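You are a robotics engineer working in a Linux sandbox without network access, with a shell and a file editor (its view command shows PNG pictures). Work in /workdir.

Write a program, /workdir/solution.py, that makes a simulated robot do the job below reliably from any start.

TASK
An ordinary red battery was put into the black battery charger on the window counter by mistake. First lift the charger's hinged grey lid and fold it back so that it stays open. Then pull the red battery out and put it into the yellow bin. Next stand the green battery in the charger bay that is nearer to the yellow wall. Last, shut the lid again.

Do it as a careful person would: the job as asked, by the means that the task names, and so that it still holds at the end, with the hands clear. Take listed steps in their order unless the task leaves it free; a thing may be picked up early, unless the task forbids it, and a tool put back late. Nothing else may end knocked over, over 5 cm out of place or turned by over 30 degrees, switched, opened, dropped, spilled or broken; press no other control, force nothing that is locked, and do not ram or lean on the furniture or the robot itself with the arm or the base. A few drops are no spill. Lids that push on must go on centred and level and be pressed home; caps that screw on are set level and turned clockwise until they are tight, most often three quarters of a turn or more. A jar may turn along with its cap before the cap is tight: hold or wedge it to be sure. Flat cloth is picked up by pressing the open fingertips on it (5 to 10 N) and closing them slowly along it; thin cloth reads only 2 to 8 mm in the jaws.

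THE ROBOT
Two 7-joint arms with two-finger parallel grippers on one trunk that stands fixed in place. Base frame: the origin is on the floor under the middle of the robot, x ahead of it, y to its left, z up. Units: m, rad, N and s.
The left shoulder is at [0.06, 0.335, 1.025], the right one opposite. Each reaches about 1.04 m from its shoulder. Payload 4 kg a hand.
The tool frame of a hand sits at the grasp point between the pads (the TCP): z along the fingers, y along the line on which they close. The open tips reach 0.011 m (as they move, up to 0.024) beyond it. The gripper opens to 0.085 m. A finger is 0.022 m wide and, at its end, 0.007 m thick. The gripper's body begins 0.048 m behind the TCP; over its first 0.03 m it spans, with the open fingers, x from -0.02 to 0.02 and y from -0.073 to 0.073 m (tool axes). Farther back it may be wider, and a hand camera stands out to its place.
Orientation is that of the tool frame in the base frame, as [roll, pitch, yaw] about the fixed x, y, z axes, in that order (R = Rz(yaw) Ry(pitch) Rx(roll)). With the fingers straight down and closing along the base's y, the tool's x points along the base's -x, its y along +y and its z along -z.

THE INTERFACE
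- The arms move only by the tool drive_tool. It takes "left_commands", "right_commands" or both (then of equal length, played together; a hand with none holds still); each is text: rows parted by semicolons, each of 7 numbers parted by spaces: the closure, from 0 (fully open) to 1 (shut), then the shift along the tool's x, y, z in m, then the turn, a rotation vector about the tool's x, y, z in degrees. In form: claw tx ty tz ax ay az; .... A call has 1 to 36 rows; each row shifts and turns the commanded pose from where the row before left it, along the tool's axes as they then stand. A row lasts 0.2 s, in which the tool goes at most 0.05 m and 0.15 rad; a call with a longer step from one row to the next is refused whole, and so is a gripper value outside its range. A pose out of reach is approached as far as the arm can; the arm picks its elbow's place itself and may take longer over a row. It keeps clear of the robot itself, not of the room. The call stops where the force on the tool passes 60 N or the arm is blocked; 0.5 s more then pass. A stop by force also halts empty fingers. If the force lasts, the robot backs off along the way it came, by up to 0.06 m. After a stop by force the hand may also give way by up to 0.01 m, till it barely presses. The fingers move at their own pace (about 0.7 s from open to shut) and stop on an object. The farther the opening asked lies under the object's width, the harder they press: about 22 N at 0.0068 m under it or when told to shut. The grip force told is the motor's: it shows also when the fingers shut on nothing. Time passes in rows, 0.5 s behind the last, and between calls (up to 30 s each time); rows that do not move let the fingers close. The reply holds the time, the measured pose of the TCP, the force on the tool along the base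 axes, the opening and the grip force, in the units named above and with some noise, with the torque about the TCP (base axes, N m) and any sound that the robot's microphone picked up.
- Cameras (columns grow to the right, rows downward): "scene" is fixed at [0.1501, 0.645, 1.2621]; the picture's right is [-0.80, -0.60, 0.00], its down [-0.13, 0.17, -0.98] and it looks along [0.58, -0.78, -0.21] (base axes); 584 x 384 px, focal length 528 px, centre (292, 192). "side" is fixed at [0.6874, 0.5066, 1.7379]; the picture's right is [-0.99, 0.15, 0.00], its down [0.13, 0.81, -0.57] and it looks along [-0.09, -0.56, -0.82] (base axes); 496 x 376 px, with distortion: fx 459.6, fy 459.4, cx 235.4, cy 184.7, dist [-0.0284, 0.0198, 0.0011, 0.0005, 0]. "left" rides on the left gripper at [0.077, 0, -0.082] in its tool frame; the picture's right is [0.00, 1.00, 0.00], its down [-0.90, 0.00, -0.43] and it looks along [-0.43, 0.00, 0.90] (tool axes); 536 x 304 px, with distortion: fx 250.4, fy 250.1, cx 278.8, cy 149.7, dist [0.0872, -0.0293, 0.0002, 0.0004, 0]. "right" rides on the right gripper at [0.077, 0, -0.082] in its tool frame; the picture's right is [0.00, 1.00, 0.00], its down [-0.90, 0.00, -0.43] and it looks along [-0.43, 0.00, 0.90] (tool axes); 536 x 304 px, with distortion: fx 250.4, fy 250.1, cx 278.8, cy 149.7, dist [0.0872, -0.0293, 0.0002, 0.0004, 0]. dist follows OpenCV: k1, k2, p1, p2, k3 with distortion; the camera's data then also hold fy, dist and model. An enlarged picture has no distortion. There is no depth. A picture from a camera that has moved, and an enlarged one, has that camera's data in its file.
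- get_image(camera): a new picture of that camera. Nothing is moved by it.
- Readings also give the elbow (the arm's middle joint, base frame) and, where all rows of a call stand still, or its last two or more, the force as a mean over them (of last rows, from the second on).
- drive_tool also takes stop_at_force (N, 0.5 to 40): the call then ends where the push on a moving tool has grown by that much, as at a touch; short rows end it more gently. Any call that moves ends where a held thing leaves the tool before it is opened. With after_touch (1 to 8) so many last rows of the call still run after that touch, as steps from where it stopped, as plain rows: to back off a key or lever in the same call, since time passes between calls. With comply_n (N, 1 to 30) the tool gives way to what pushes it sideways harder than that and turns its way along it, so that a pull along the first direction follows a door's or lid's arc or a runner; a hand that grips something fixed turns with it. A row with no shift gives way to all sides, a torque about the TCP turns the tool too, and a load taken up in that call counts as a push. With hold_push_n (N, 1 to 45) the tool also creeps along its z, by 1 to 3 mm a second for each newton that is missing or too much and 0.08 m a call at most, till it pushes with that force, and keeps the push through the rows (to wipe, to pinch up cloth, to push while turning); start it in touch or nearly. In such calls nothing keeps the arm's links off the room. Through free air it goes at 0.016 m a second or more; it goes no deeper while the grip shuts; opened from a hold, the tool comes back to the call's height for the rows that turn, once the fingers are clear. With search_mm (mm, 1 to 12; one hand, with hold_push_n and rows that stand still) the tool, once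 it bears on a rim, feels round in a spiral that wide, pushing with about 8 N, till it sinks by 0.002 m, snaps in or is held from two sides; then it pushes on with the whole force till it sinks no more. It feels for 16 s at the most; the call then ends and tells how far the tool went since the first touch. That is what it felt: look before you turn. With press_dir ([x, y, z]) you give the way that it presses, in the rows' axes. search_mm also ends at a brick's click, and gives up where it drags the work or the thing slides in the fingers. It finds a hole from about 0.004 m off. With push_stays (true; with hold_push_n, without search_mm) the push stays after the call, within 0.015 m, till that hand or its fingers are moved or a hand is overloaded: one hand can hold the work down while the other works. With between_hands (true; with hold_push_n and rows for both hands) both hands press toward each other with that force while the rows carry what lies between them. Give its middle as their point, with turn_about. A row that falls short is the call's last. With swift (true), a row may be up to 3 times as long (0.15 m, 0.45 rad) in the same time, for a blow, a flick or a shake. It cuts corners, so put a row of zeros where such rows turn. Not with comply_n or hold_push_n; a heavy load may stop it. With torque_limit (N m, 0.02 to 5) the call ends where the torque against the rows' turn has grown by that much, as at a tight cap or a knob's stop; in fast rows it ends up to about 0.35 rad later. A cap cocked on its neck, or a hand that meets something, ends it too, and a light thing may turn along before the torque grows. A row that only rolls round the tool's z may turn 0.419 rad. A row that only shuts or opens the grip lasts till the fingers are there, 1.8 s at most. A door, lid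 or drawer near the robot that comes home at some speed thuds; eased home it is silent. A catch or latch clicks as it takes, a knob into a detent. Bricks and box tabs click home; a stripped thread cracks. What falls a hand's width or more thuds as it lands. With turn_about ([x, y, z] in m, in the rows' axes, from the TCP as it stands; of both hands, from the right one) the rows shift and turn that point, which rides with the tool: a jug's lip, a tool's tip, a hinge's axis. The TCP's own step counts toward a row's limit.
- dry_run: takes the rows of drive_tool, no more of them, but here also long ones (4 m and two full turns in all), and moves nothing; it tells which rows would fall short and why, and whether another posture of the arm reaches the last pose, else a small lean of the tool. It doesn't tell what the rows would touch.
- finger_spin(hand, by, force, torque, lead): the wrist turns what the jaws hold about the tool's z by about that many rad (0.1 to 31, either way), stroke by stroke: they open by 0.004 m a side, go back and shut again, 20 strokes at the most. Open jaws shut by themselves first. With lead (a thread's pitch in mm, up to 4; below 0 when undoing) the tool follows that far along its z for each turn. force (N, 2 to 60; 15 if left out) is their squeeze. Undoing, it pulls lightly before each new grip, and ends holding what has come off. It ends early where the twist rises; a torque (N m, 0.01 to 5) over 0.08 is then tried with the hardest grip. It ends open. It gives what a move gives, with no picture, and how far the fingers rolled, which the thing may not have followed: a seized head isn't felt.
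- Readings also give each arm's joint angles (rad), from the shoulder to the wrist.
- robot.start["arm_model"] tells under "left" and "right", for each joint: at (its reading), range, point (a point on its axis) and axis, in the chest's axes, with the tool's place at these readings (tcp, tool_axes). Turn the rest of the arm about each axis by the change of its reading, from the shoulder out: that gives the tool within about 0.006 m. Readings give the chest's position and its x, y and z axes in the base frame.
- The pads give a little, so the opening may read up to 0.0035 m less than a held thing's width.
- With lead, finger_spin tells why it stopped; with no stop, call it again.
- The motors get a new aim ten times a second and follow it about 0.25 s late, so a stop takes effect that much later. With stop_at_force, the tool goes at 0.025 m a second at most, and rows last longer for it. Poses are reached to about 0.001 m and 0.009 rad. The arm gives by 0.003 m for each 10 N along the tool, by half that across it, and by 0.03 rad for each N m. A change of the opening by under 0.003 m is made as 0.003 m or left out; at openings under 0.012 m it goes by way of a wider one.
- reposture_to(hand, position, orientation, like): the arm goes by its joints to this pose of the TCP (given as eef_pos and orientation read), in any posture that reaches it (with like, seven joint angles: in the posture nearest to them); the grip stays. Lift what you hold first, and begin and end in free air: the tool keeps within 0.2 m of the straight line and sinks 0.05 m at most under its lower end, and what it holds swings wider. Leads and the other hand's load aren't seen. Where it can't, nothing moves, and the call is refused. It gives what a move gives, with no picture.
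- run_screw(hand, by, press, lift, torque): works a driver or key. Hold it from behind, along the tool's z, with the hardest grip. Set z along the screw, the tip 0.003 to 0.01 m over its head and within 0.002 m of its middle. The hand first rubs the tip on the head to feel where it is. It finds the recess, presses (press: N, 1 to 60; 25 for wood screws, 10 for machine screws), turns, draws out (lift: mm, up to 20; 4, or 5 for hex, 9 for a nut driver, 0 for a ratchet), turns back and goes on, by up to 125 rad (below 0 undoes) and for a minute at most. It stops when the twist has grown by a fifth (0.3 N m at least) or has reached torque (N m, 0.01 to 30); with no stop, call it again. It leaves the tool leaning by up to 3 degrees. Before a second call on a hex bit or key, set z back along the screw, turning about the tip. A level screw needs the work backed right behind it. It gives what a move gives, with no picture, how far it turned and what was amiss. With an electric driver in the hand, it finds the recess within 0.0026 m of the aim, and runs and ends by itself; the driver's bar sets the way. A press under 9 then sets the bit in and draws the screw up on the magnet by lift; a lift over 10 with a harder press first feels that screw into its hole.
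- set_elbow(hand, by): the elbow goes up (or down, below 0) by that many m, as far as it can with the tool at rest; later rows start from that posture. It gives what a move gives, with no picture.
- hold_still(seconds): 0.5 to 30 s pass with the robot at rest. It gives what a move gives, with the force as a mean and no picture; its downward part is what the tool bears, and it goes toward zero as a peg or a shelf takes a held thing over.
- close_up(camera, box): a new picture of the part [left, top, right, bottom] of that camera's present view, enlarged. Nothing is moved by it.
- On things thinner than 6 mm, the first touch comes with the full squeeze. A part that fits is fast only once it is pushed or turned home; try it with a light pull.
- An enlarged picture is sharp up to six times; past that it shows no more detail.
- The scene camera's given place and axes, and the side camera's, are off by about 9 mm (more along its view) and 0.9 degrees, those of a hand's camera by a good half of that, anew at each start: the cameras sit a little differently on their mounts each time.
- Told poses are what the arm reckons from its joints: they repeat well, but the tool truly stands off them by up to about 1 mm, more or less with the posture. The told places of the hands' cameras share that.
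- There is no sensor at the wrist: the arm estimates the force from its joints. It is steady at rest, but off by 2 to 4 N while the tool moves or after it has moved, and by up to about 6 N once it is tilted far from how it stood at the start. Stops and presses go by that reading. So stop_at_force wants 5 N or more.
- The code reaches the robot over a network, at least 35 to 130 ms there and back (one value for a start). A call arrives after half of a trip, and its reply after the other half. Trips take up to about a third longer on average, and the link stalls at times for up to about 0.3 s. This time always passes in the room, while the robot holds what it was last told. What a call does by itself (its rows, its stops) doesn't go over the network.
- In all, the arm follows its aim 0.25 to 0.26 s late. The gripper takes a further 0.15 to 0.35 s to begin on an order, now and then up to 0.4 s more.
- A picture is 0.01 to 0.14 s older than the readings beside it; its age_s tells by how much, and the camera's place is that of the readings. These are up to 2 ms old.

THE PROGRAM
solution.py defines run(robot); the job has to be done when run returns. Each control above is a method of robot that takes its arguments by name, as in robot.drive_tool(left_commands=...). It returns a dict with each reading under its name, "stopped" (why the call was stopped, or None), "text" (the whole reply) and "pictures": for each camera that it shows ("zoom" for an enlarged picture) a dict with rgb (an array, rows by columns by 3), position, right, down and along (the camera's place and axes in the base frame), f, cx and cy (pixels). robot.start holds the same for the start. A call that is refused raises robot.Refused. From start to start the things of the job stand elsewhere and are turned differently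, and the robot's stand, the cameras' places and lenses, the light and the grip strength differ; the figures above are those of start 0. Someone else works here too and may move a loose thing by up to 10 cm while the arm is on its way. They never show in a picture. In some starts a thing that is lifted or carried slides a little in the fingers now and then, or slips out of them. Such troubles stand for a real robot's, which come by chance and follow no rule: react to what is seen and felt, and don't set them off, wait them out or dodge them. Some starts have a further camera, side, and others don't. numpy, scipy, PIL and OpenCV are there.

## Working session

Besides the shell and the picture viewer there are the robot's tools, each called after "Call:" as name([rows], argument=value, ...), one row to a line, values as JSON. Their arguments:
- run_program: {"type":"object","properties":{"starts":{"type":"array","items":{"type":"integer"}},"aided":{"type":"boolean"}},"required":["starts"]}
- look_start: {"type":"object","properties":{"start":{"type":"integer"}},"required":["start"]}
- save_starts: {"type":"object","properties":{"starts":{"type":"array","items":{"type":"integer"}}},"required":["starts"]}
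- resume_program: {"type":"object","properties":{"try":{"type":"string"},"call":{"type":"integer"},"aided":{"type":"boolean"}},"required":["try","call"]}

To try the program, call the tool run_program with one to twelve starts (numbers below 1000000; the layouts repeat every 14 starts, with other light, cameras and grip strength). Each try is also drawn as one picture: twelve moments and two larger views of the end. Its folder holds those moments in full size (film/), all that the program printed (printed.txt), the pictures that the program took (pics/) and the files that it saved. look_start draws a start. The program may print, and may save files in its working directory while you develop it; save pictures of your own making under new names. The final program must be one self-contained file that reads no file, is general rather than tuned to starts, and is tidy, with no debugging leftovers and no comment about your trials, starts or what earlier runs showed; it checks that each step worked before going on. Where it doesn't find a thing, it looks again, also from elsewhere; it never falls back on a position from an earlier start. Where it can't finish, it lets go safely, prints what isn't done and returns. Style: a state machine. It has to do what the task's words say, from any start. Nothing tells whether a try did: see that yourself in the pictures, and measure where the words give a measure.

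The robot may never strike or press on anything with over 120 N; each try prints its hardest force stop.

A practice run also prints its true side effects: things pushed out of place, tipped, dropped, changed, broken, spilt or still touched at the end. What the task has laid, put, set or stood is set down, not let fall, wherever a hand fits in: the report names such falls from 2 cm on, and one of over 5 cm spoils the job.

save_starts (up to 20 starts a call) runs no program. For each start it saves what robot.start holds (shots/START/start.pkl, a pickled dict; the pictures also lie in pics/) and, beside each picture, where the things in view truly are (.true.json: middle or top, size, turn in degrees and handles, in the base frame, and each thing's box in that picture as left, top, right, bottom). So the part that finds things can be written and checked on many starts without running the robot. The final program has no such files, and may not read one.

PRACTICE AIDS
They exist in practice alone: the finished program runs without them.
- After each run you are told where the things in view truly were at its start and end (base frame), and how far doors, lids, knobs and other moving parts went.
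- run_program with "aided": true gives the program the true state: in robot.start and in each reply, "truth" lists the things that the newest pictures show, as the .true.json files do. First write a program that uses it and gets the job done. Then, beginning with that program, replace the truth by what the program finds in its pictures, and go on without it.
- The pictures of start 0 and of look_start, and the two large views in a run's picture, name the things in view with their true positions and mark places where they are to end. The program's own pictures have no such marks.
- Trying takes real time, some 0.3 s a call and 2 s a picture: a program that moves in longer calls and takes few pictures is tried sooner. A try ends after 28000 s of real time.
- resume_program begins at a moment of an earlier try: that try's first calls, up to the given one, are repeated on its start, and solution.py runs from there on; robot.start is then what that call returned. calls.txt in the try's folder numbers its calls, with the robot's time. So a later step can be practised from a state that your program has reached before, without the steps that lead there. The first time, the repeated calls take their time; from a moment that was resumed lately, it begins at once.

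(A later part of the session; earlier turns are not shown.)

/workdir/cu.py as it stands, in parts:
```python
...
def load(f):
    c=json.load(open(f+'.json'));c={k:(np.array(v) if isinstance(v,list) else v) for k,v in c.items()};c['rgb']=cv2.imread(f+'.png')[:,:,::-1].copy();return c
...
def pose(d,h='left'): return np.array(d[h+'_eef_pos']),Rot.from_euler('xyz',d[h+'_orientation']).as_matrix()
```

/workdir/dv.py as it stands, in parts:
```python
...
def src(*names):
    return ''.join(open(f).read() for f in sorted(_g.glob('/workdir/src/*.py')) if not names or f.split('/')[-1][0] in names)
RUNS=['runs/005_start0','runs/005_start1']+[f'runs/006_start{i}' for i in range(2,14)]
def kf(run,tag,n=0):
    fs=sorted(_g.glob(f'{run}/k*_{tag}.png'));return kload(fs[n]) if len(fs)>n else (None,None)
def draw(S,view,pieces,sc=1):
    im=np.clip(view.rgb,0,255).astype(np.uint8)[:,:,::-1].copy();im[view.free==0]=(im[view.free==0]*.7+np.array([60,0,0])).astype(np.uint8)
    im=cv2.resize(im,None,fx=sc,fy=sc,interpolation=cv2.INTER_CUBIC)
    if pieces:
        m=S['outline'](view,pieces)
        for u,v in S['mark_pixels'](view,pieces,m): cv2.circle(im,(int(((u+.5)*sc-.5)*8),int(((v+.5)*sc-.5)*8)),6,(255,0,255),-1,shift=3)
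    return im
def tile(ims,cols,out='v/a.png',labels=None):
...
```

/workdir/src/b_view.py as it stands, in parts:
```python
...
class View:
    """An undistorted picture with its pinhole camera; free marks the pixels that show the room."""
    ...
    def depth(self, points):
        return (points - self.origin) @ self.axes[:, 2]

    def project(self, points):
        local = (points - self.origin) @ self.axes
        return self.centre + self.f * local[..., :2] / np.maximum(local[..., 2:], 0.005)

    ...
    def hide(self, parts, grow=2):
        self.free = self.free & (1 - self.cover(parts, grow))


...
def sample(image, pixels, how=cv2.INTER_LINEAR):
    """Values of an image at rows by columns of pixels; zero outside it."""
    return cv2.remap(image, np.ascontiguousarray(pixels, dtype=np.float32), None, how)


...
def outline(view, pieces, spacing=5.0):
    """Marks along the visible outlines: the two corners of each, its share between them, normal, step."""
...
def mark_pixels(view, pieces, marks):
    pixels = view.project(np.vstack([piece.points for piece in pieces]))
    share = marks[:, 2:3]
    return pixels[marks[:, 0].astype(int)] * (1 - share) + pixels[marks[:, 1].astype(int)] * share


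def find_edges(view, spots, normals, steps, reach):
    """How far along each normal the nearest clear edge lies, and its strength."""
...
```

```bash
cd /workdir && cat dv.py cu.py devlib.py exp.py
```

```text
from cu import *
import glob as _g
def src(*names):
    return ''.join(open(f).read() for f in sorted(_g.glob('/workdir/src/*.py')) if not names or f.split('/')[-1][0] in names)
RUNS=['runs/005_start0','runs/005_start1']+[f'runs/006_start{i}' for i in range(2,14)]
def kf(run,tag,n=0):
    fs=sorted(_g.glob(f'{run}/k*_{tag}.png'));return kload(fs[n]) if len(fs)>n else (None,None)
def draw(S,view,pieces,sc=1):
    im=np.clip(view.rgb,0,255).astype(np.uint8)[:,:,::-1].copy();im[view.free==0]=(im[view.free==0]*.7+np.array([60,0,0])).astype(np.uint8)
    im=cv2.resize(im,None,fx=sc,fy=sc,interpolation=cv2.INTER_CUBIC)
    if pieces:
        m=S['outline'](view,pieces)
        for u,v in S['mark_pixels'](view,pieces,m): cv2.circle(im,(int(((u+.5)*sc-.5)*8),int(((v+.5)*sc-.5)*8)),6,(255,0,255),-1,shift=3)
    return im
def tile(ims,cols,out='v/a.png',labels=None):
    H=max(i.shape[0] for i in ims);W=max(i.shape[1] for i in ims)
    rows=-(-len(ims)//cols);c=np.zeros((rows*H,cols*W,3),np.uint8)
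    for k,i in enumerate(ims):
        i=i.copy()
        if labels: cv2.putText(i,str(labels[k]),(3,14),0,.5,(0,0,255),1)
        c[k//cols*H:k//cols*H+i.shape[0],k%cols*W:k%cols*W+i.shape[1]]=i
    cv2.imwrite(out,c)
import json,cv2,numpy as np
def load(f):
    c=json.load(open(f+'.json'));c={k:(np.array(v) if isinstance(v,list) else v) for k,v in c.items()};c['rgb']=cv2.imread(f+'.png')[:,:,::-1].copy();return c
def K(c): return np.array([[c['f'],0,c['cx']],[0,c.get('fy',c['f']),c['cy']],[0,0,1.]])
def D(c): return np.array(c.get('dist',np.zeros(5)),float)
def ray(c,uv):
    n=cv2.undistortPoints(np.array(uv,float).reshape(-1,1,2),K(c),D(c)).reshape(-1,2)
    return n[:,:1]*c['right']+n[:,1:]*c['down']+c['along']
def onz(c,uv,z):
    d=ray(c,uv);return c['position']+d*((z-c['position'][2])/d[:,2:])
def proj(c,P):
    d=(np.array(P,float).reshape(-1,3)-c['position'])@np.array([c['right'],c['down'],c['along']]).T
    return cv2.projectPoints(d,np.zeros(3),np.zeros(3),K(c),D(c))[0].reshape(-1,2)
import pickle,glob
from scipy.spatial.transform import Rotation as Rot
np.set_printoptions(precision=4,suppress=True,linewidth=200)
def kload(f):
    f=f[:-4] if f[-4]=='.' else f
    d=pickle.load(open(f+'.pkl','rb'));c=d['pic'];c['rgb']=cv2.imread(f+'.png')[:,:,::-1].copy();d['pictures']={'x':c};return d,c
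def pose(d,h='left'): return np.array(d[h+'_eef_pos']),Rot.from_euler('xyz',d[h+'_orientation']).as_matrix()
import numpy as np, cv2, pickle
from scipy.spatial.transform import Rotation as Rot
np.set_printoptions(precision=4,suppress=True,linewidth=200)
def log(*a):
    with open('log.txt','a') as f: print(*a,file=f)
UP=np.array([0,0,1.])
def aim(tilt,head=0,roll=0):
    t=np.radians(tilt)
    z=np.array([np.sin(t),0,-np.cos(t)]);x=np.array([np.cos(t),0,np.sin(t)])
    R=np.column_stack([x,np.cross(z,x),z])
    return Rot.from_euler('z',head,degrees=True).as_matrix()@R@Rot.from_euler('z',roll,degrees=True).as_matrix()
class Arm:
    def __init__(s,robot,h):
        s.robot=robot;s.h=h;s.r=robot.start;s.claw=0
    @property
    def p(s): return np.array(s.r[s.h+'_eef_pos'])
    @property
    def R(s): return Rot.from_euler('xyz',s.r[s.h+'_orientation']).as_matrix()
    def rows(s,way,step):
        p0,R0=s.p,s.R;rows=[]
        for p,R in way:
            rv=Rot.from_matrix(R0.T@R).as_rotvec()
            n=int(max(1,np.ceil(np.linalg.norm(p-p0)/step),np.ceil(np.linalg.norm(rv)/.14)))
            Rk=R0
            for k in range(n):
                rows.append([s.claw,*(Rk.T@(p-p0)/n),*np.degrees(rv/n)])
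                Rk=Rk@Rot.from_rotvec(rv/n).as_matrix()
            p0,R0=p,R
        return rows
    def play(s,rows,**kw):
        for i in range(0,len(rows),36):
            s.r=s.robot.drive_tool(**{s.h+'_commands':'; '.join(' '.join(f'{v:.5f}' for v in r) for r in rows[i:i+36])},**kw)
            if s.r['stopped']: break
    def say(s,tag,p=None,R=None):
        r=s.r;h=s.h
        e='' if p is None else f"err {np.round((s.p-p)*1000,1)} {np.round(np.degrees(Rot.from_matrix(R.T@s.R).as_rotvec()),1)}"
        extra=[l for l in r['text'].split('\n') if not l.startswith(('left_','right_','chest','clock','left joints','right joints'))]
        log(f"{r['clock']} {tag} {s.p} {e} F{r[h+'_force']} T{r[h+'_ft_torque']} o {r[h+'_opening']} g {r[h+'_gripper_force']} q{np.round(r[h+' joint angles'.replace(' ','_',1)],2)} {extra}")
    def path(s,way,tag='',step=.04,**kw):
        s.play(s.rows(way,step),**kw);s.say(tag,*way[-1])
    def go(s,p,R=None,tag='',**kw):
        s.path([(np.array(p,float),s.R if R is None else R)],tag,**kw)
    def grip(s,w,tag='grip'):
        s.claw=float(np.clip(1-w/.085,0,1));s.play([[s.claw,0,0,0,0,0,0]]);s.say(tag)
    def look(s,cam=None):
        r=s.robot.get_image(camera=cam or s.h);return r
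import json
def run(robot):
    try: job(robot)
    except StopIteration: pass
def job(robot):
    a=Arm(robot,'left');b=Arm(robot,'right')
    T={};N=[0]
    def upd(r):
        for t in r.get('truth',[]): T[t['name']]=t
    upd(robot.start)
    def keep(r,tag):
        upd(r);N[0]+=1
        d={k:v for k,v in r.items() if k!='pictures'}
        pc=dict(list(r['pictures'].values())[0]);im=pc.pop('rgb');d['pic']=pc;d['all']=dict(T)
        cv2.imwrite(f'k{N[0]:02d}_{tag}.png',im[:,:,::-1]);pickle.dump(d,open(f'k{N[0]:02d}_{tag}.pkl','wb'))
    def see(tag,cam='left'):
        r=a.look(cam);keep(r,tag);log('   ',tag,'lid',T['battery charger lid']['now'],[(t['name'][:12],t['centre'],t['tilt']) for t in r['truth'] if t['name'] in('battery','battery charger','rechargeable battery','parts bin')])
    def zoom(tag,P,half,cam='left'):
        arm=a if cam=='left' else b
        c=arm.p+arm.R@[.077,0,-.082];ax=arm.R@np.array([[0,1,0],[-.903,0,-.43],[-.43,0,.903]]).T
        d=(P-c)@ax;u=278.8+250*d[0]/d[2];v=149.7+250*d[1]/d[2];h=250*half/d[2]
        box=[int(max(0,u-h*1.76)),int(max(0,v-h)),int(min(536,u+h*1.76)),int(min(304,v+h))]
        try: keep(robot.close_up(camera=cam,box=box),tag)
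        except robot.Refused as e: log('refused',e)
    def C(n): return np.array(T[n]['centre'])
    def inhand(n):
        log('      inhand',np.round((C(n)-a.p)@a.R*1000,1),T[n]['tilt'])
        if a.r['left_opening']<.015:
            log('DROPPED',n);a.claw=0
            a.go([a.p[0]-.05,a.p[1],1.15],aim(50));see('lost');see('lostscene','scene')
            a.go([.48,0,1.25],aim(50,0,0));see('survey')
            a.go([.5,.25,1.25],aim(50,0,0));see('survey')
            P=C(n)
            if P[2]>.8:
                a.go(P+[-.08,0,.2],aim(50));see('lying');zoom('lyingz',C(n),.05)
                a.go(P+[-.03,-.06,.18],aim(45,15));see('lying');zoom('lyingz',C(n),.05)
            print('dropped',n,T[n]['centre'],T[n]['tilt'])
            raise StopIteration
    def settle(p,R):
        for k in range(3):
            if np.linalg.norm(a.p-p)<.0005: break
            a.go(p,R,'settle')
    a.go([.42,.25,1.25],aim(0,0,90))
    a.go([.45,.28,1.25],aim(50,0,0));see('survey');zoom('padsopen',a.p+a.R@[.011,0,0],.032)
    a.grip(.05);zoom('pads50',a.p+a.R@[.011,0,.005],.022)
    a.claw=1
    a.go([.48,.05,1.25],aim(50,0,0));see('survey');zoom('padsshut',a.p+a.R@[.011,0,.005],.02)
    H=np.array(T['battery charger lid']['pivot'])
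    a.go(H+[-.2,0,.17],aim(50));see('lidfar');zoom('lidfarz',H+[-.06,0,-.02],.075)
    H=np.array(T['battery charger lid']['pivot'])
    R=aim(65)
    def tip(deg,side,gap=0,r=.1):
        t=np.radians(deg);u=np.array([-np.cos(t),0,np.sin(t)]);n=np.array([np.sin(t),0,np.cos(t)])
        return H+u*r+n*(-.004+side*(.004+gap))-R[:,2]*.024+side*R[:,0]*.011
    a.go(tip(0,-1,.008)-R[:,2]*.05+UP*.01,R,'pre');see('lidnear');zoom('lidnearz',H+[-.06,0,-.02],.06)
    H=np.array(T['battery charger lid']['pivot'])
    a.go(tip(0,-1,.008),R,'tab',stop_at_force=10)
    a.path([(tip(x,-1),R) for x in np.linspace(0,100,21)[1:]],'open')
    a.go(a.p-R[:,2]*.06,R);see('opened')
    Rb=aim(45,-10)
    B=C('battery');off=Rot.from_euler('z',-10,degrees=True).apply([-.009,0,.026])
    a.claw=1-.05/.085
    a.go(B+off+[-.06,0,.03],Rb);see('red');zoom('redz',B+[.01,-.03,-.01],.065)
    B=C('battery');zoom('redtop',B+[0,0,.025],.025)
    G=B+off
    a.go(G+[0,0,.04],Rb);settle(G+[0,0,.04],Rb);see('redover')
    a.go(G,Rb,'at',stop_at_force=10)
    a.grip(0);see('redheld');inhand('battery')
    a.go(G+UP*.07,Rb,'pull');see('redup');inhand('battery');zoom('redupz',a.p+a.R@[.007,0,.006],.03)
    P=C('parts bin')
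    a.go(P+[-.05,0,.2],aim(45,-20),'carry');see('bin');inhand('battery')
    P=C('parts bin')
    a.go(P+[0,0,.12],aim(30,-20),'carry');see('binover');inhand('battery')
    a.go(P+[0,0,.03],aim(30,-20),'down')
    a.go(P+[0,0,0],aim(30,-20),'touch',stop_at_force=6);see('inbin');inhand('battery')
    a.grip(.05);a.go(P+[-.03,0,.2],aim(30,-20));see('binned')
    a.go([.48,0,1.25],aim(50,0,0));see('survey')
    a.go([.5,.25,1.25],aim(50,0,0));see('survey')
    G=C('rechargeable battery');hd=0
    if G[0]>.7 and G[1]>H[1]+.06: hd=25
    if G[0]>.7 and G[1]<H[1]: hd=-15
    Rg=aim(45,hd);off=Rot.from_euler('z',hd,degrees=True).apply([-.009,0,.026])
    a.go(G+[-.06,0,.16],Rg);see('greenfar')
    G=C('rechargeable battery')
    a.go(G+off+[0,0,.06],Rg);see('greennear')
    G=C('rechargeable battery');zoom('greennearz',G+[0,0,.01],.035)
    a.go(G+off,Rg,'at',stop_at_force=8)
    a.grip(0);see('greenheld');inhand('rechargeable battery');zoom('greenheldz',a.p+a.R@[.007,0,.006],.03)
    a.go(G+off+UP*.13,Rg,'lift');see('greenup');inhand('rechargeable battery')
    S=np.array(T['battery charger first bay']['top'])
    a.go(S+[-.07,0,.11],Rb,'carry');see('bay');inhand('rechargeable battery');zoom('bayz',S+[.01,-.03,.01],.065)
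    S=np.array(T['battery charger first bay']['top'])
    b.go([.45,-.15,1.2],aim(20,120))
    b.go(S+[-.1,-.24,.17],aim(70,65));see('right','right');zoom('rightz',a.p,.1,'right')
    d=C('rechargeable battery')-a.p
    goal=S+[0,0,.025]-d
    a.go(goal+UP*.03,Rb,'over');settle(goal+UP*.03,Rb);see('over');inhand('rechargeable battery');zoom('overz',a.p+a.R@[.007,0,.006],.03)
    see('rightover','right');zoom('rightoverz',a.p-UP*.035,.05,'right')
    goal=S+[0,0,.025]-(C('rechargeable battery')-a.p);settle(goal+UP*.03,Rb)
    a.go(goal-UP*.003,Rb,'insert',stop_at_force=6);see('in');inhand('rechargeable battery')
    a.grip(.045);a.go(a.p+UP*.05,Rb);a.go(a.p+[-.06,0,0],Rb);see('stood');zoom('stoodz',S+[.01,-.03,.01],.065);see('rightstood','right')
    b.go([.45,-.2,1.2],aim(50,80))
    a.claw=1;R=aim(62,-12);H=np.array(T['battery charger lid']['pivot'])
    p0=tip(100,1,0,.108)+R[:,0]*.008
    a.go(p0-R[:,2]*.08,R);see('lidopen')
    a.go(p0+R[:,2]*.03,R,'behind')
    a.path([(tip(x,1,0,.096),R) for x in np.linspace(112,64,9)],'shut');see('half')
    a.path([(tip(x,1,0,.096),R) for x in np.linspace(60,4,15)],'shut')
    a.go(tip(-3,1,0,.096),R,'home',stop_at_force=5)
    a.go(a.p+[-.06,0,.05],R);see('shut');zoom('shutz',H+[-.06,0,-.02],.07)
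    a.go([.55,.2,1.2],aim(45));see('end')
    a.grip(.05);a.go([.62,.2,1.2],aim(90));b.go([.5,-.1,1.13],aim(115,90));see('geom','right')
    a.go([.62,.2,1.2],aim(90,0,90));see('geom','right')
    print('lid',T['battery charger lid']['now'],[(n[:8],T[n]['centre'],T[n]['tilt']) for n in('battery','rechargeable battery','battery charger')])
```

View /workdir/start0/pics/000_scene.png

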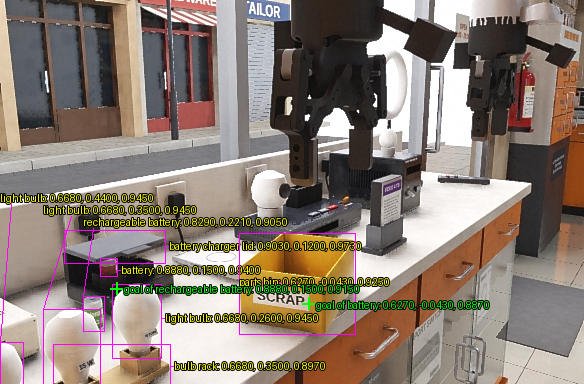

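```bash
cd /workdir && ls runs/006_start2 | grep png | tr '\n' ' '; cat mk.py; python mk.py v/a.png 3 1 runs/006_start2/k0[1-9]*.png
```

```text
film.png k01_survey.png k02_padsopen.png k03_pads50.png k04_survey.png k05_padsshut.png k06_lidfar.png k07_lidfarz.png k08_lidnear.png k09_lidnearz.png k10_opened.png k11_red.png k12_redz.png k13_redtop.png k14_redover.png k15_redheld.png k16_redup.png k17_redupz.png k18_bin.png k19_binover.png k20_inbin.png k21_binned.png k22_survey.png k23_survey.png k24_greenfar.png k25_greennear.png k26_greennearz.png k27_greenheld.png k28_greenheldz.png k29_greenup.png k30_bay.png k31_bayz.png k32_right.png k33_rightz.png k34_over.png k35_overz.png k36_rightover.png k37_rightoverz.png k38_in.png k39_stood.png k40_stoodz.png k41_rightstood.png k42_lidopen.png k43_half.png k44_shut.png k45_shutz.png k46_end.png k47_geom.png k48_geom.png import sys,cv2,numpy as np
# mk.py out cols scale files...
out,cols,sc=sys.argv[1],int(sys.argv[2]),float(sys.argv[3])
ims=[]
for f in sys.argv[4:]:
    im=cv2.imread(f); im=cv2.resize(im,None,fx=sc,fy=sc,interpolation=cv2.INTER_CUBIC if sc>1 else cv2.INTER_AREA)
    cv2.putText(im,'/'.join(f.split('/')[-3:]).replace('/pics','')[:-4],(3,12),0,.42,(255,0,255),1); ims.append(im)
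H=max(i.shape[0] for i in ims);W=max(i.shape[1] for i in ims)
rows=-(-len(ims)//cols);c=np.zeros((rows*H,cols*W,3),np.uint8)
for k,i in enumerate(ims): c[k//cols*H:k//cols*H+i.shape[0],k%cols*W:k%cols*W+i.shape[1]]=i
cv2.imwrite(out,c)
```

View /workdir/v/a.png

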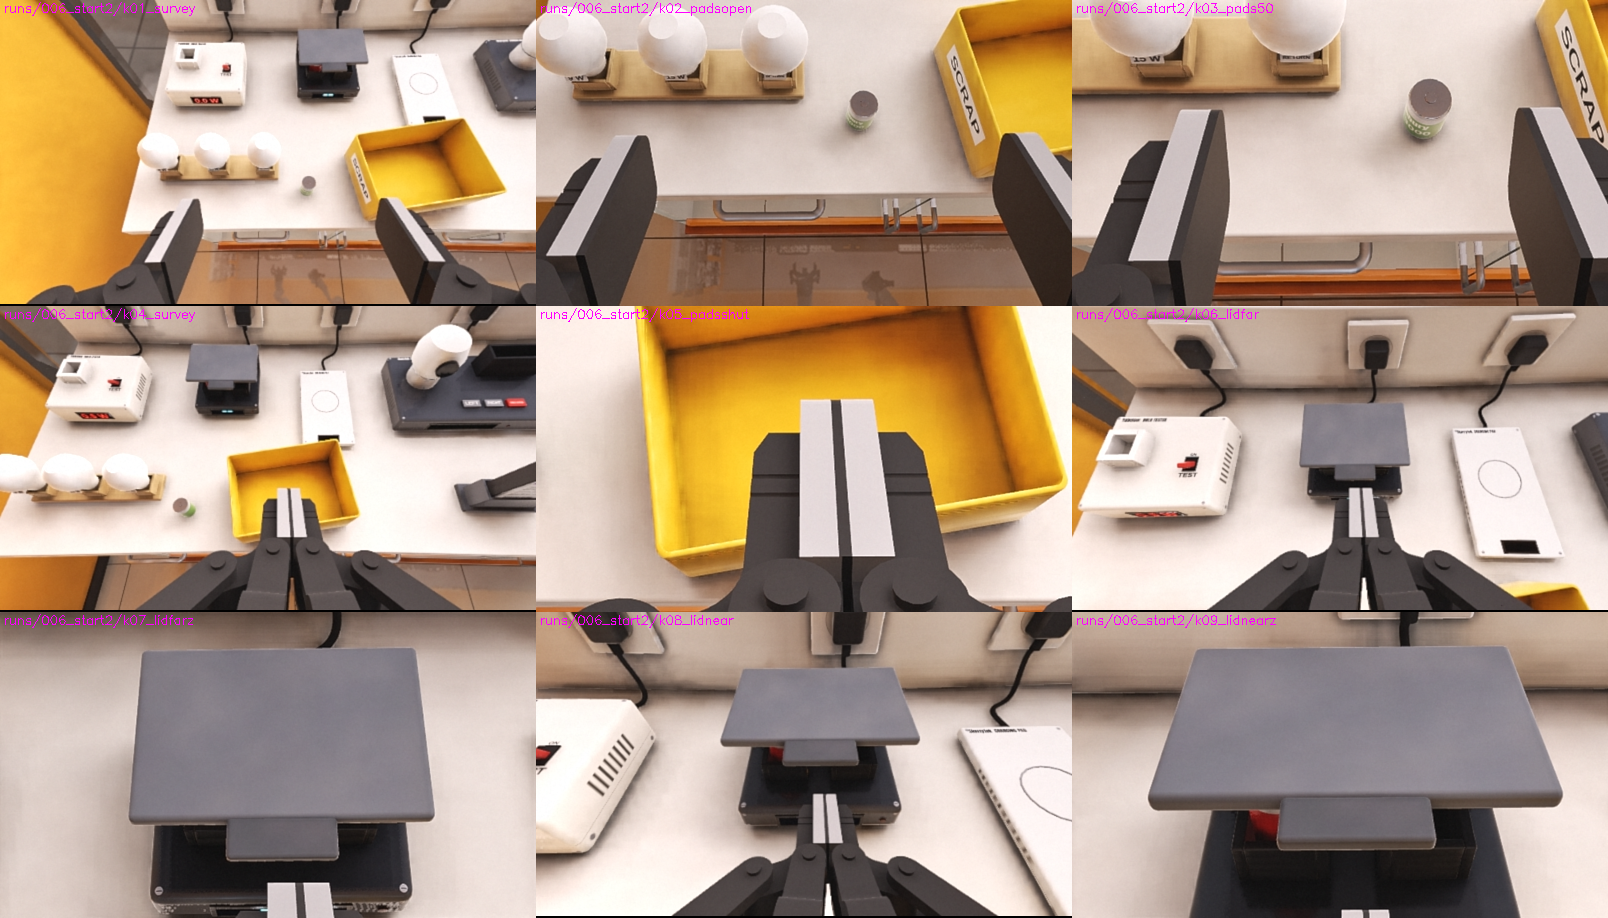

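```bash
cd /workdir && R=runs/006_start2; python mk.py v/a.png 3 1 $R/k1[0-3]*.png $R/k17*.png $R/k25*.png $R/k26*.png $R/k28*.png $R/k31*.png $R/k34*.png $R/k35*.png $R/k37*.png
```

```text
(no output)
```

View /workdir/v/a.png

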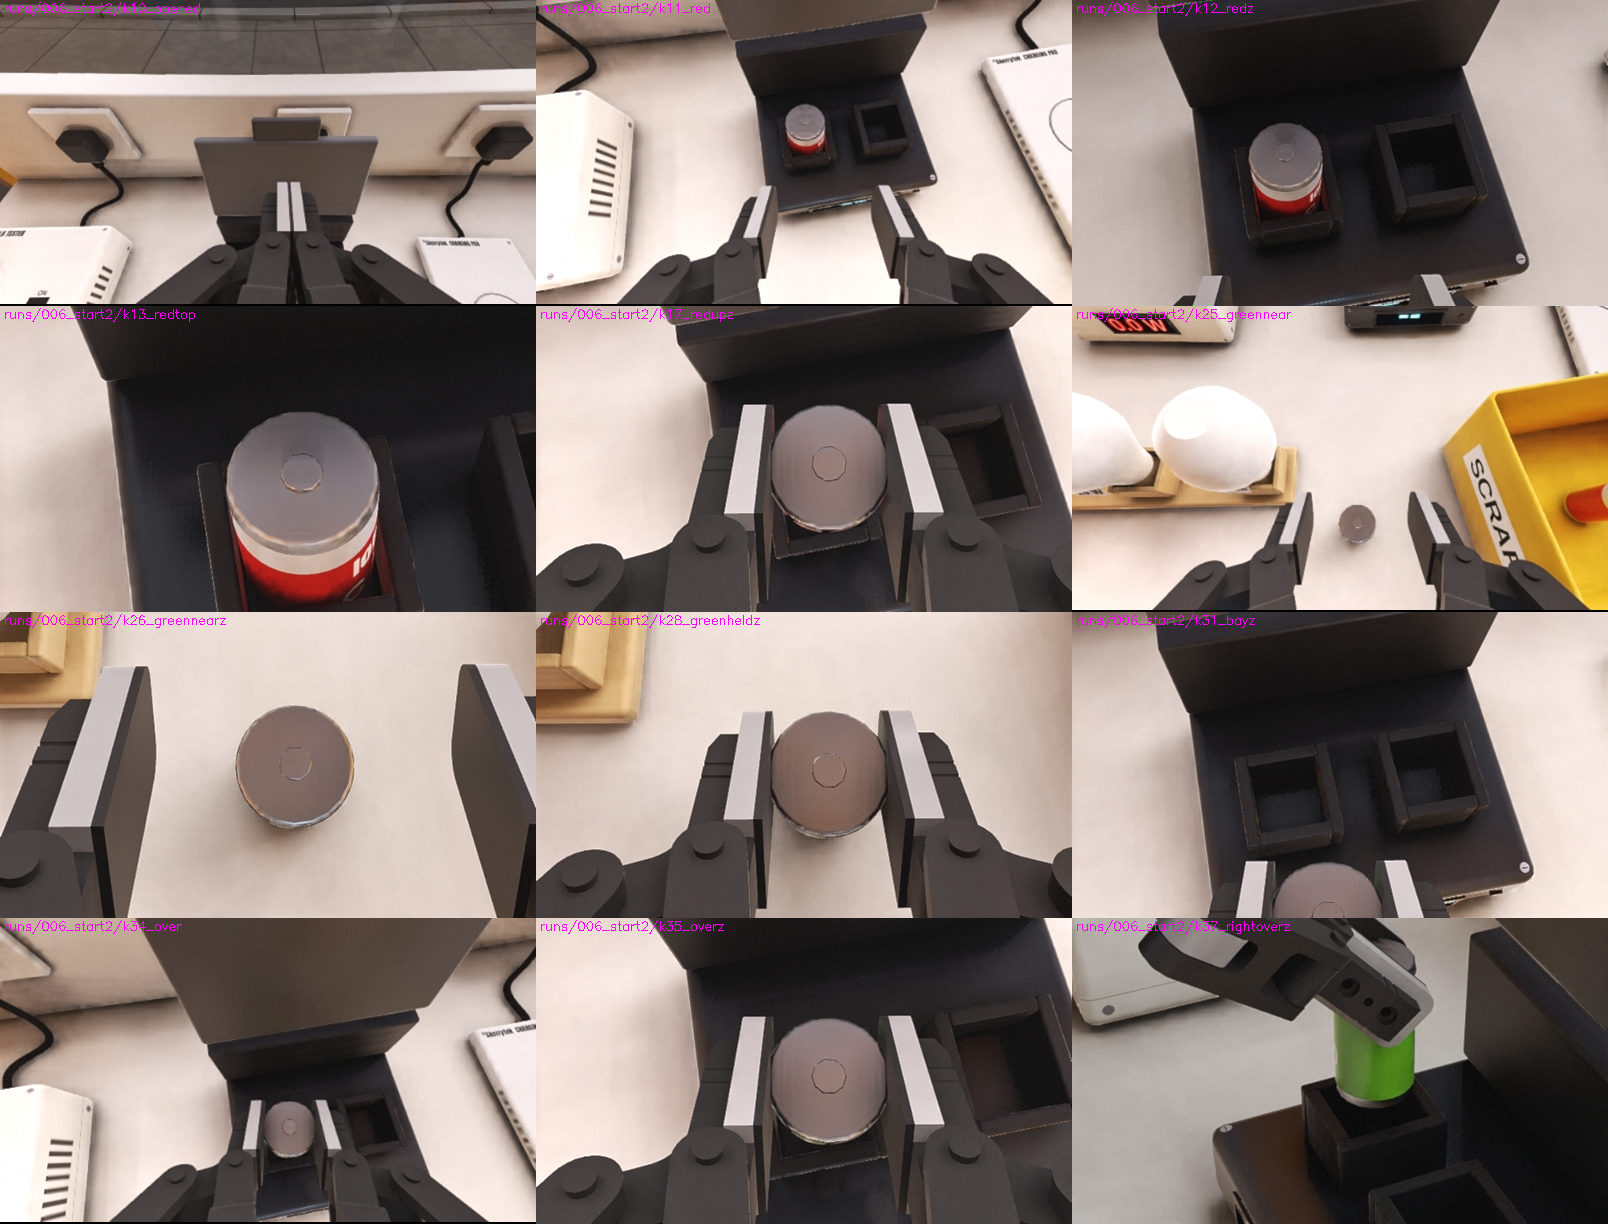

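```bash
cd /workdir && cat > t_pad.py <<'E'
from dv import *
import pickle
S={};exec(src('a','b'),S);globals().update(S)
st=pickle.load(open('shots/2/start.pkl','rb'))
def mount_of(st,h):
    p,R=pose(st,h);c=st['pictures'][h]
    v=View(c);return (v.origin-p)@R,R.T@v.axes
print(mount_of(st,'left'))
for k in range(3):
    s=pickle.load(open(f'shots/{k}/start.pkl','rb'));print(mount_of(s,'left')[0],mount_of(s,'right')[0])
ims=[]
for r in RUNS[:12]:
    d,c=kf(r,'padsshut');ims.append(c['rgb'][40:290,170:400,::-1]);print(c['f'],c['cx'],c['cy'],c.get('age_s'),end=' | ')
tile(ims,6)
E
python t_pad.py
```

```text
(array([ 0.076 ,  0.0012, -0.08  ]), array([[ 0.0005, -0.903 , -0.4297],
       [ 1.    ,  0.001 , -0.0009],
       [ 0.0012, -0.4297,  0.903 ]]))
[ 0.0761  0.0008 -0.0801] [ 0.0774  0.0007 -0.0813]
[ 0.0762  0.001  -0.0799] [ 0.0774  0.0011 -0.0813]
[ 0.076   0.0012 -0.08  ] [ 0.0776  0.0009 -0.0814]
820.6 268.9 -13.3 0.037 | 820.6 268.9 -13.3 0.02 | 820.6 268.9 -13.3 0.065 | 820.6 268.9 -13.3 0.035 | 820.6 268.9 -13.3 0.042 | 820.6 268.9 -13.3 0.049 | 820.6 268.9 -13.3 0.033 | 820.6 268.9 -13.3 0.039 | 820.6 268.9 -13.3 0.045 | 820.6 268.9 -13.3 0.103 | 820.6 268.9 -13.3 0.043 | 820.6 268.9 -13.3 0.029 | 
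```

View /workdir/v/a.png

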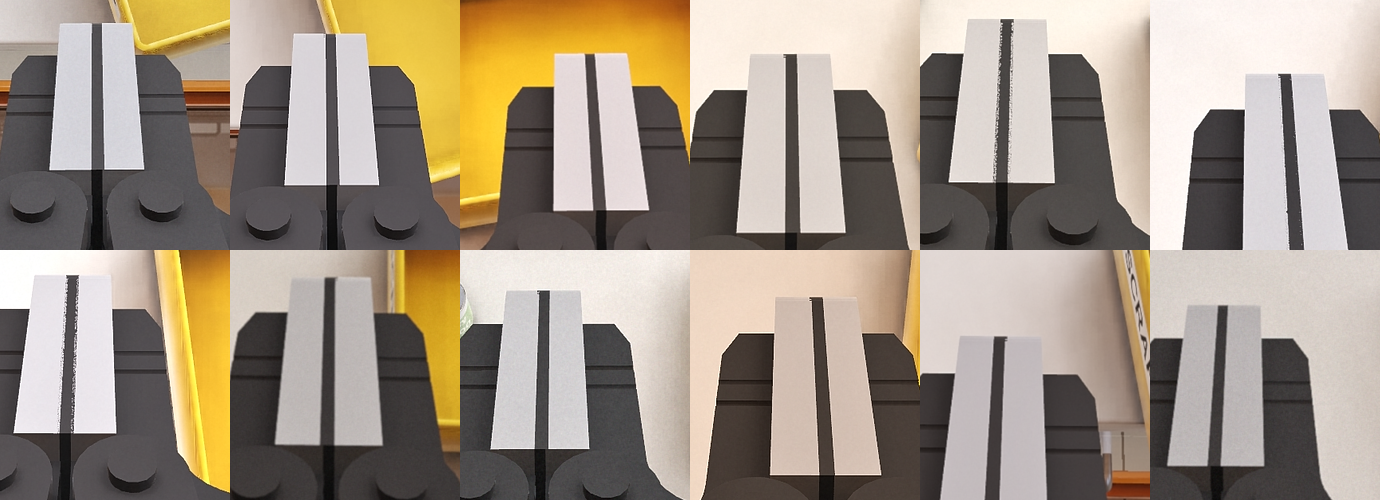

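```bash
cd /workdir && cat > t1.py <<'E'
from dv import *
ims=[]
for r,t in [(RUNS[4],'rightstood'),(RUNS[4],'rightz'),(RUNS[5],'shutz'),(RUNS[5],'stoodz')]:
    d,c=kf(r,t);im=(255*(c['rgb'][:,:,::-1]/255.)**.55).astype(np.uint8);ims.append(cv2.resize(im,None,fx=1.5,fy=1.5,interpolation=cv2.INTER_CUBIC))
tile(ims,2)
for k,v in d['all'].items():
    if 'charger' in k or 'battery' in k or 'bin' in k: print(v)
E
python t1.py
```

```text
{'name': 'battery charger lid', 'centre': [0.907, 0.17, 1.027], 'handles': [[0.916, 0.17, 1.081]], 'moves': 'turns', 'axis': [0.0, 1.0, 0.0], 'pivot': [0.903, 0.17, 0.977], 'now': 99.2, 'shut_open': [0.0, 100.0]}
{'name': 'battery', 'centre': [0.53, -0.132, 0.897], 'size': [0.026, 0.026, 0.05], 'yaw': -11.0, 'tilt': 90, 'foot_top_z': [0.881, 0.913]}
{'name': 'parts bin', 'centre': [0.564, -0.124, 0.925], 'size': [0.14, 0.2, 0.09], 'yaw': -14.0, 'tilt': 0, 'foot_top_z': [0.88, 0.97]}
{'name': 'rechargeable battery', 'centre': [0.838, 0.199, 0.94], 'size': [0.026, 0.026, 0.05], 'yaw': 170.0, 'tilt': 0, 'foot_top_z': [0.915, 0.965]}
{'name': 'battery charger first bay', 'top': [0.838, 0.2, 0.915], 'size': [0.029, 0.029], 'yaw': -90.0}
{'name': 'battery charger', 'centre': [0.848, 0.17, 0.924], 'size': [0.14, 0.12, 0.088], 'yaw': -90.0, 'tilt': 0, 'foot_top_z': [0.88, 0.968]}
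{'name': 'battery charger plug', 'centre': [0.996, 0.135, 0.98], 'size': [0.036, 0.04, 0.043], 'yaw': -90.0, 'tilt': 90, 'foot_top_z': [0.96, 1.0]}
{'name': 'battery charger cord', 'centre': [0.958, 0.148, 0.9], 'corners': [[0.909, 0.17, 0.902], [0.91, 0.166, 0.896], [0.981, 0.13, 0.902], [0.986, 0.137, 0.944]], 'top_z': 0.95}
```

View /workdir/v/a.png

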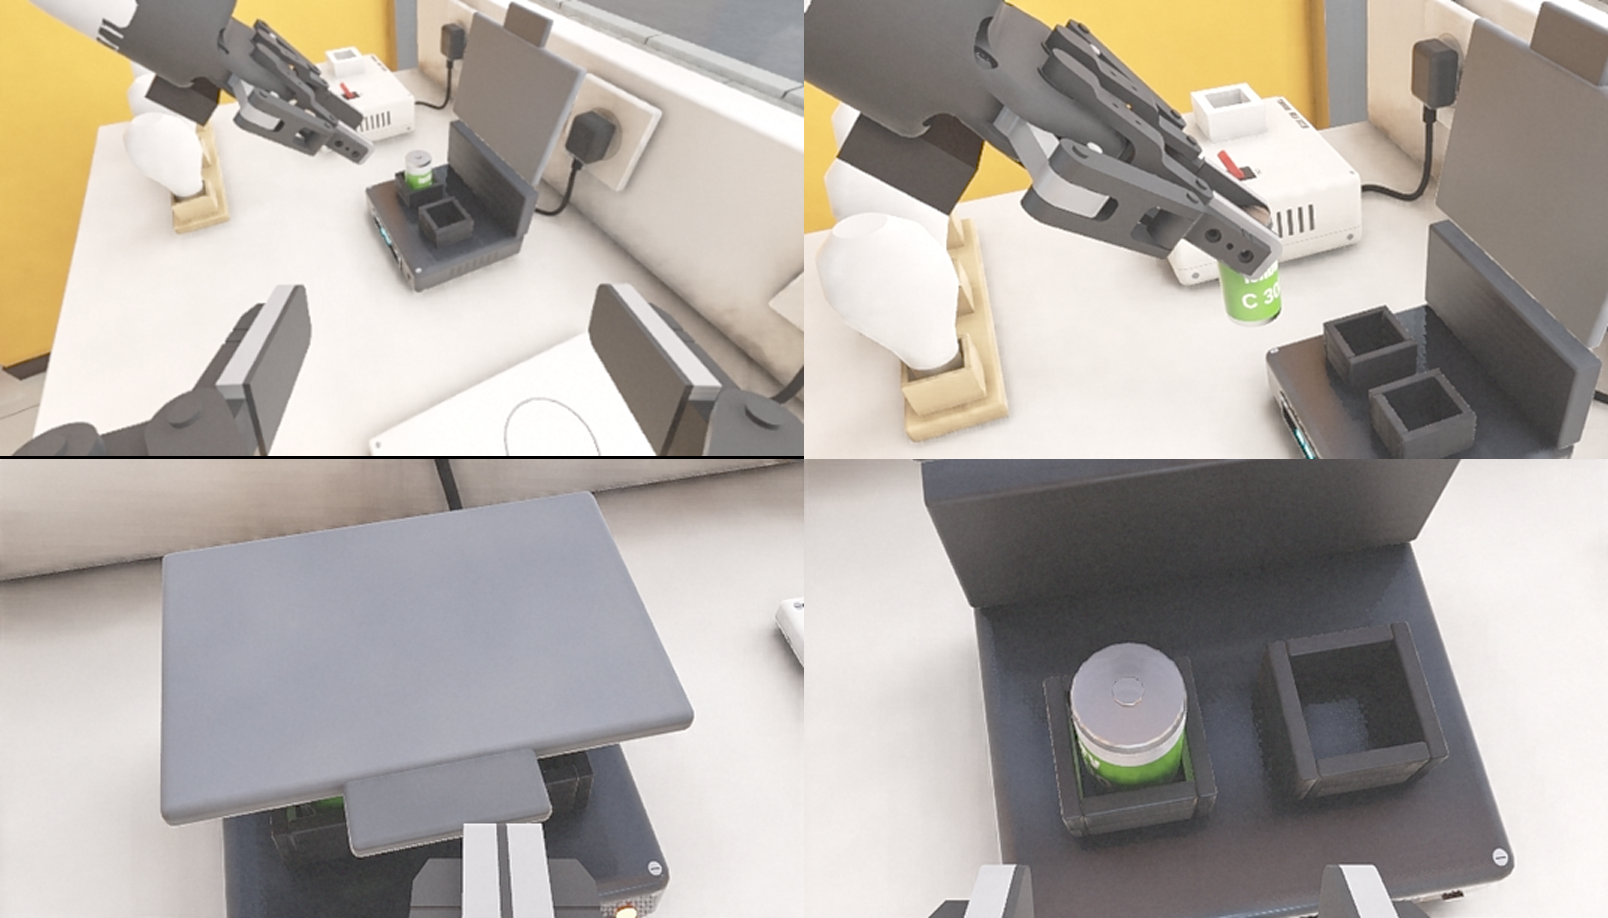

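```bash
cd /workdir && cat > src/c_models.py <<'E'


# ---------------------------------------------------------------- the hand's own shape (tool frame)

FULL_OPENING = 0.085
PAD_SIDE, PAD_LENGTH = 0.011, 0.0375


def tip_reach(opening):
    """How far the fingertips stand out beyond the TCP; they swing on links."""
    return np.sqrt(0.057 ** 2 - (opening / 2 - 0.0055) ** 2) - 0.0327


def finger_parts(opening):
    tip, inner = tip_reach(opening), opening / 2
    parts = []
    for side in (-1, 1):
        def block(half, ys, zs):
            return box((-half, half), side * np.array(ys), zs)
        parts += [
            block(PAD_SIDE, (inner, inner + 0.007), (tip - PAD_LENGTH, tip)),
            np.vstack([block(0.0075, (inner + 0.006, inner + 0.013), (tip - 0.01, tip - 0.007)),
                       block(0.0075, (inner + 0.006, inner + 0.017), (tip - 0.045, tip - 0.014))]),
            np.vstack([block(0.0135, (inner + 0.001, inner + 0.014), (tip - 0.053, tip - 0.039)),
                       block(0.0135, (inner + 0.025, inner + 0.044), (tip - 0.068, tip - 0.054))]),
            np.vstack([block(0.0195, (inner + 0.001, inner + 0.014), (tip - 0.053, tip - 0.041)),
                       block(0.0195, (0.006, 0.02), (-0.085, -0.073))]),
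            np.vstack([block(0.0135, (inner + 0.028, inner + 0.044), (tip - 0.068, tip - 0.054)),
                       block(0.0135, (0.03, 0.066), (-0.09, -0.075))])]
    return parts


def pad_faces(opening):
    """The light side faces of the two pads."""
    tip = tip_reach(opening)
    return [box((PAD_SIDE, PAD_SIDE), side * (opening / 2 + np.array([0.0012, 0.0064])), (tip - PAD_LENGTH, tip))
            for side in (-1, 1)]
E
cat > ba.py <<'E'
# dev: general fitter where cameras also depend on the values
from dv import *
S={};exec(src('a','b','c'),S);globals().update(S)
CAM_P={'left':np.array([.0761,.001,-.08]),'right':np.array([.0775,.0009,-.0813])}
CAM_R=Rotation.from_matrix(np.array([[0,1,0],[-.903,0,-.4297],[-.4297,0,.903]]).T).as_matrix()
def tool_of(view,h='left'):
    R=view.told[1]@CAM_R.T;return view.told[0]-R@CAM_P[h],R
def setmount(v,m):
    v.origin=v.told[0]+v.told[1]@m[:3];v.axes=v.told[1]@Rotation.from_rotvec(m[3:6]).as_matrix()
def gfit(items,guess,doubt,reaches,start=None):
    """items: (view, fn(values)->pieces (and sets the view's camera), idx of values used)"""
    guess,doubt=np.array(guess,float),np.array(doubt,float);values=guess.copy() if start is None else np.array(start,float)
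    for reach in reaches:
        rows=[];J=[];W=[];SL=[];own=[]
        for k,(view,fn,idx) in enumerate(items):
            pieces=fn(values);marks=outline(view,pieces)
            if not len(marks): continue
            scale=view.f/max(view.depth(pieces[0].points).mean(),.03)
            spots=mark_pixels(view,pieces,marks);n=marks[:,3:5]
            shift,strength=find_edges(view,spots,n,marks[:,5],max(reach*scale,2.))
            j=np.zeros((len(marks),len(values)),np.float32)
            for i in idx:
                v=values.copy();v[i]+=.01*doubt[i]
                j[:,i]=((mark_pixels(view,fn(v),marks)-spots)*n).sum(1)/.01
            fn(values)
            rows.append(-shift);J.append(j);W.append(np.clip((strength-.1)/.6,0,1));SL.append(np.full(len(n),max(reach*scale/4,.5)));own.append(np.full(len(n),k))
        miss=np.concatenate(rows);J=np.vstack(J);W=np.concatenate(W);SL=np.concatenate(SL);own=np.concatenate(own)
        move=np.zeros(len(values))
        for _ in range(8):
            t=.1*W/(SL**2+(miss+J@move)**2);A=(J.T*t)@J+np.eye(len(values))
            move=-np.linalg.solve(A,(J.T*t)@miss+(values-guess)/doubt)
        values=values+move*doubt
    res=miss+J@move
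    return values,np.sqrt(np.diag(np.linalg.inv(A)))*doubt,[(float(np.median(np.abs(res[own==k]))) if (own==k).any() else -1) for k in range(len(items))]
E
cat > t_pad.py <<'E'
from ba import *
import time
def coarse(view,w):
    p,R=tool_of(view);tip=tip_reach(w)
    zs=np.linspace(tip-.035,tip-.012,5);pts=[];sg=[]
    for s in(-1,1):
        for z in zs:
            for y,g in((.0001,-1),(.0022,1),(.0054,1),(.0076,-1)): pts.append([.011,s*(w/2+y),z]);sg.append(g)
        for y in(.0022,.003,.0038,.0046,.0054):
            pts+=[[.011,s*(w/2+y),tip-.0363],[.011,s*(w/2+y),tip-.039]];sg+=[1,-1]
    pts=np.array(pts)@R.T+p;sg=np.array(sg)
    g=np.arange(-.012,.0121,.0006);T=np.stack(np.meshgrid(g,g,np.arange(-.018,.0181,.002)),-1).reshape(-1,3)
    grey=view.rgb.mean(2)
    sc=np.concatenate([sample(grey,view.project(pts[None]-(t@view.axes.T)[:,None]))@sg for t in np.array_split(T,4)])
    return T[sc.argmax()]
ims=[];M={}
for r in RUNS:
    out=[]
    for tag,w in(('padsshut',0.),('pads50',.05),('padsopen',.0853)):
        d,c=kf(r,tag);v=View(c);t=coarse(v,w);p,R=tool_of(v)
        def fn(x):
            setmount(v,x);return [Piece(f@R.T+p,0) for f in pad_faces(w+x[6])]
        x,sd,res=gfit([(v,fn,range(7))],np.zeros(7),[.005,.005,.007,.006,.006,.006,.0005],[.001,.0005,.0003,.0002],start=[*t,0,0,0,0])
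        out.append(x);print(r[-7:],tag[4:].ljust(4),np.round(x[:3]*1000,1),np.round(np.degrees(x[3:6]),2),round(x[6]*1000,2),np.round(res,2))
        if r in RUNS[:3]:
            pc=fn(x);v.hide([q@R.T+p for q in finger_parts(w)[1:5]+finger_parts(w)[6:]],0);im=draw(S,v,None);v.free[:]=1;im2=draw(S,v,pc);im[(im2==(255,0,255)).all(2)]=(255,0,255);ims.append(im)
    M[r]=out
print(np.round(sd*1000,2))
pickle.dump(M,open('m0.pkl','wb'));tile(ims,3)
E
python t_pad.py
```

```text
_start0 shut [ -1.    1.9 -18.3] [0.3  0.24 0.15] -0.47 [0.18]
_start0 50   [ -0.8   3.6 -10.1] [-0.07  0.18  0.26] 0.67 [0.38]
_start0 open [ -0.8   3.7 -10. ] [-0.13  0.17  0.28] -0.0 [0.15]
_start1 shut [ -1.7  -0.4 -17.9] [0.09 0.27 0.12] -0.49 [0.14]
_start1 50   [-1.4  1.9 -9.4] [-0.09  0.18  0.05] 0.58 [0.46]
_start1 open [-1.6  1.5 -8.3] [-0.1   0.25 -0.03] 0.05 [0.17]
_start2 shut [ -6.4  -3.3 -17.6] [0.24 0.03 0.11] -0.39 [0.11]
_start2 50   [-5.8 -0.3 -8.8] [ 0.21 -0.    0.31] 0.69 [0.23]
_start2 open [-5.9 -0.5 -8.4] [ 0.02 -0.05  0.11] 0.01 [0.14]
_start3 shut [-1.3 -1.9 -5.3] [0.24 0.07 0.02] -0.33 [0.16]
_start3 50   [-1.3  1.4  3.4] [0.25 0.08 0.02] 0.79 [0.29]
_start3 open [-1.1  2.2  1.6] [0.1  0.01 0.01] 0.1 [0.23]
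_start4 shut [ 1.1  4.3 -2. ] [-0.02 -0.13 -0.12] -1.07 [0.15]
_start4 50   [0.9 5.4 1. ] [ 0.03 -0.08 -0.29] 0.82 [0.39]
_start4 open [0.9 3.9 4.6] [-0.01  0.02 -0.08] 0.11 [0.12]
_start5 shut [-6.1 -5.3 -6.9] [ 0.21 -0.21 -0.06] -0.44 [0.12]
_start5 50   [-5.7 -1.5 -0.6] [-0.01 -0.11  0.13] 0.6 [0.5]
_start5 open [-5.6 -2.1  0.8] [ 0.05 -0.14  0.09] 0.12 [0.19]
_start6 shut [ 2.7  2.5 -8.1] [-0.03  0.19 -0.  ] -0.72 [0.29]
_start6 50   [ 2.6  4.6 -1.5] [-0.03  0.14 -0.16] 0.45 [0.42]
_start6 open [ 2.6  4.8 -1.9] [ 0.1   0.23 -0.03] 0.13 [0.32]
_start7 shut [-0.4  2.3 -4.2] [-0.02 -0.39 -0.22] -0.56 [0.17]
_start7 50   [-0.7  4.6  2.4] [ 0.09 -0.29 -0.45] 0.52 [0.17]
_start7 open [-0.7  8.8 -6.8] [-0.07 -0.12 -0.11] -0.08 [0.31]
_start8 shut [  1.1  -1.1 -14.8] [0.17 0.25 0.1 ] -0.36 [0.11]
_start8 50   [ 1.2  1.8 -5.8] [0.14 0.12 0.15] 0.89 [0.3]
_start8 open [ 1.   4.1 -9.9] [ 0.05  0.13 -0.01] 0.07 [0.22]
_start9 shut [-5.  -0.4 -2.5] [ 0.02 -0.02 -0.01] -0.47 [0.13]
_start9 50   [-4.6  2.4  5.4] [-0.08  0.02  0.14] 0.21 [0.63]
_start9 open [-4.3  4.4  0.6] [ 0.08 -0.18  0.03] 0.09 [0.31]
start10 shut [ 2.2 -6.5 -0.5] [ 0.08 -0.18 -0.09] -0.55 [0.18]
start10 50   [ 1.9 -1.4  1. ] [ 0.05 -0.08 -0.11] 0.64 [0.44]
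start10 open [ 2.  -0.6 -0.6] [-0.03 -0.01 -0.07] 0.03 [0.27]
start11 shut [  3.3  -3.5 -16. ] [ 0.24 -0.   -0.06] -0.44 [0.14]
start11 50   [ 2.8 -0.8 -7.2] [ 0.01  0.01 -0.22] 0.53 [0.26]
start11 open [ 3.  -0.9 -7.3] [-0.02  0.02 -0.07] -0.02 [0.1]
start12 shut [ 2.3  1.1 -9.7] [-0.02  0.21  0.1 ] -0.88 [0.45]
start12 50   [ 2.1  2.8 -5.3] [0.09 0.31 0.24] 0.3 [0.17]
start12 open [ 2.  3. -6.] [0.12 0.28 0.12] -0.09 [0.19]
start13 shut [ 4.5  1.9 -4.6] [0.06 0.31 0.18] -0.49 [0.19]
start13 50   [4.  4.4 2.5] [-0.01  0.28  0.04] 0.38 [0.18]
start13 open [4.3 3.3 4.4] [-0.01  0.03  0.08] -0.06 [0.2]
[0.58 0.6  0.91 5.21 4.29 5.47 0.48]
```

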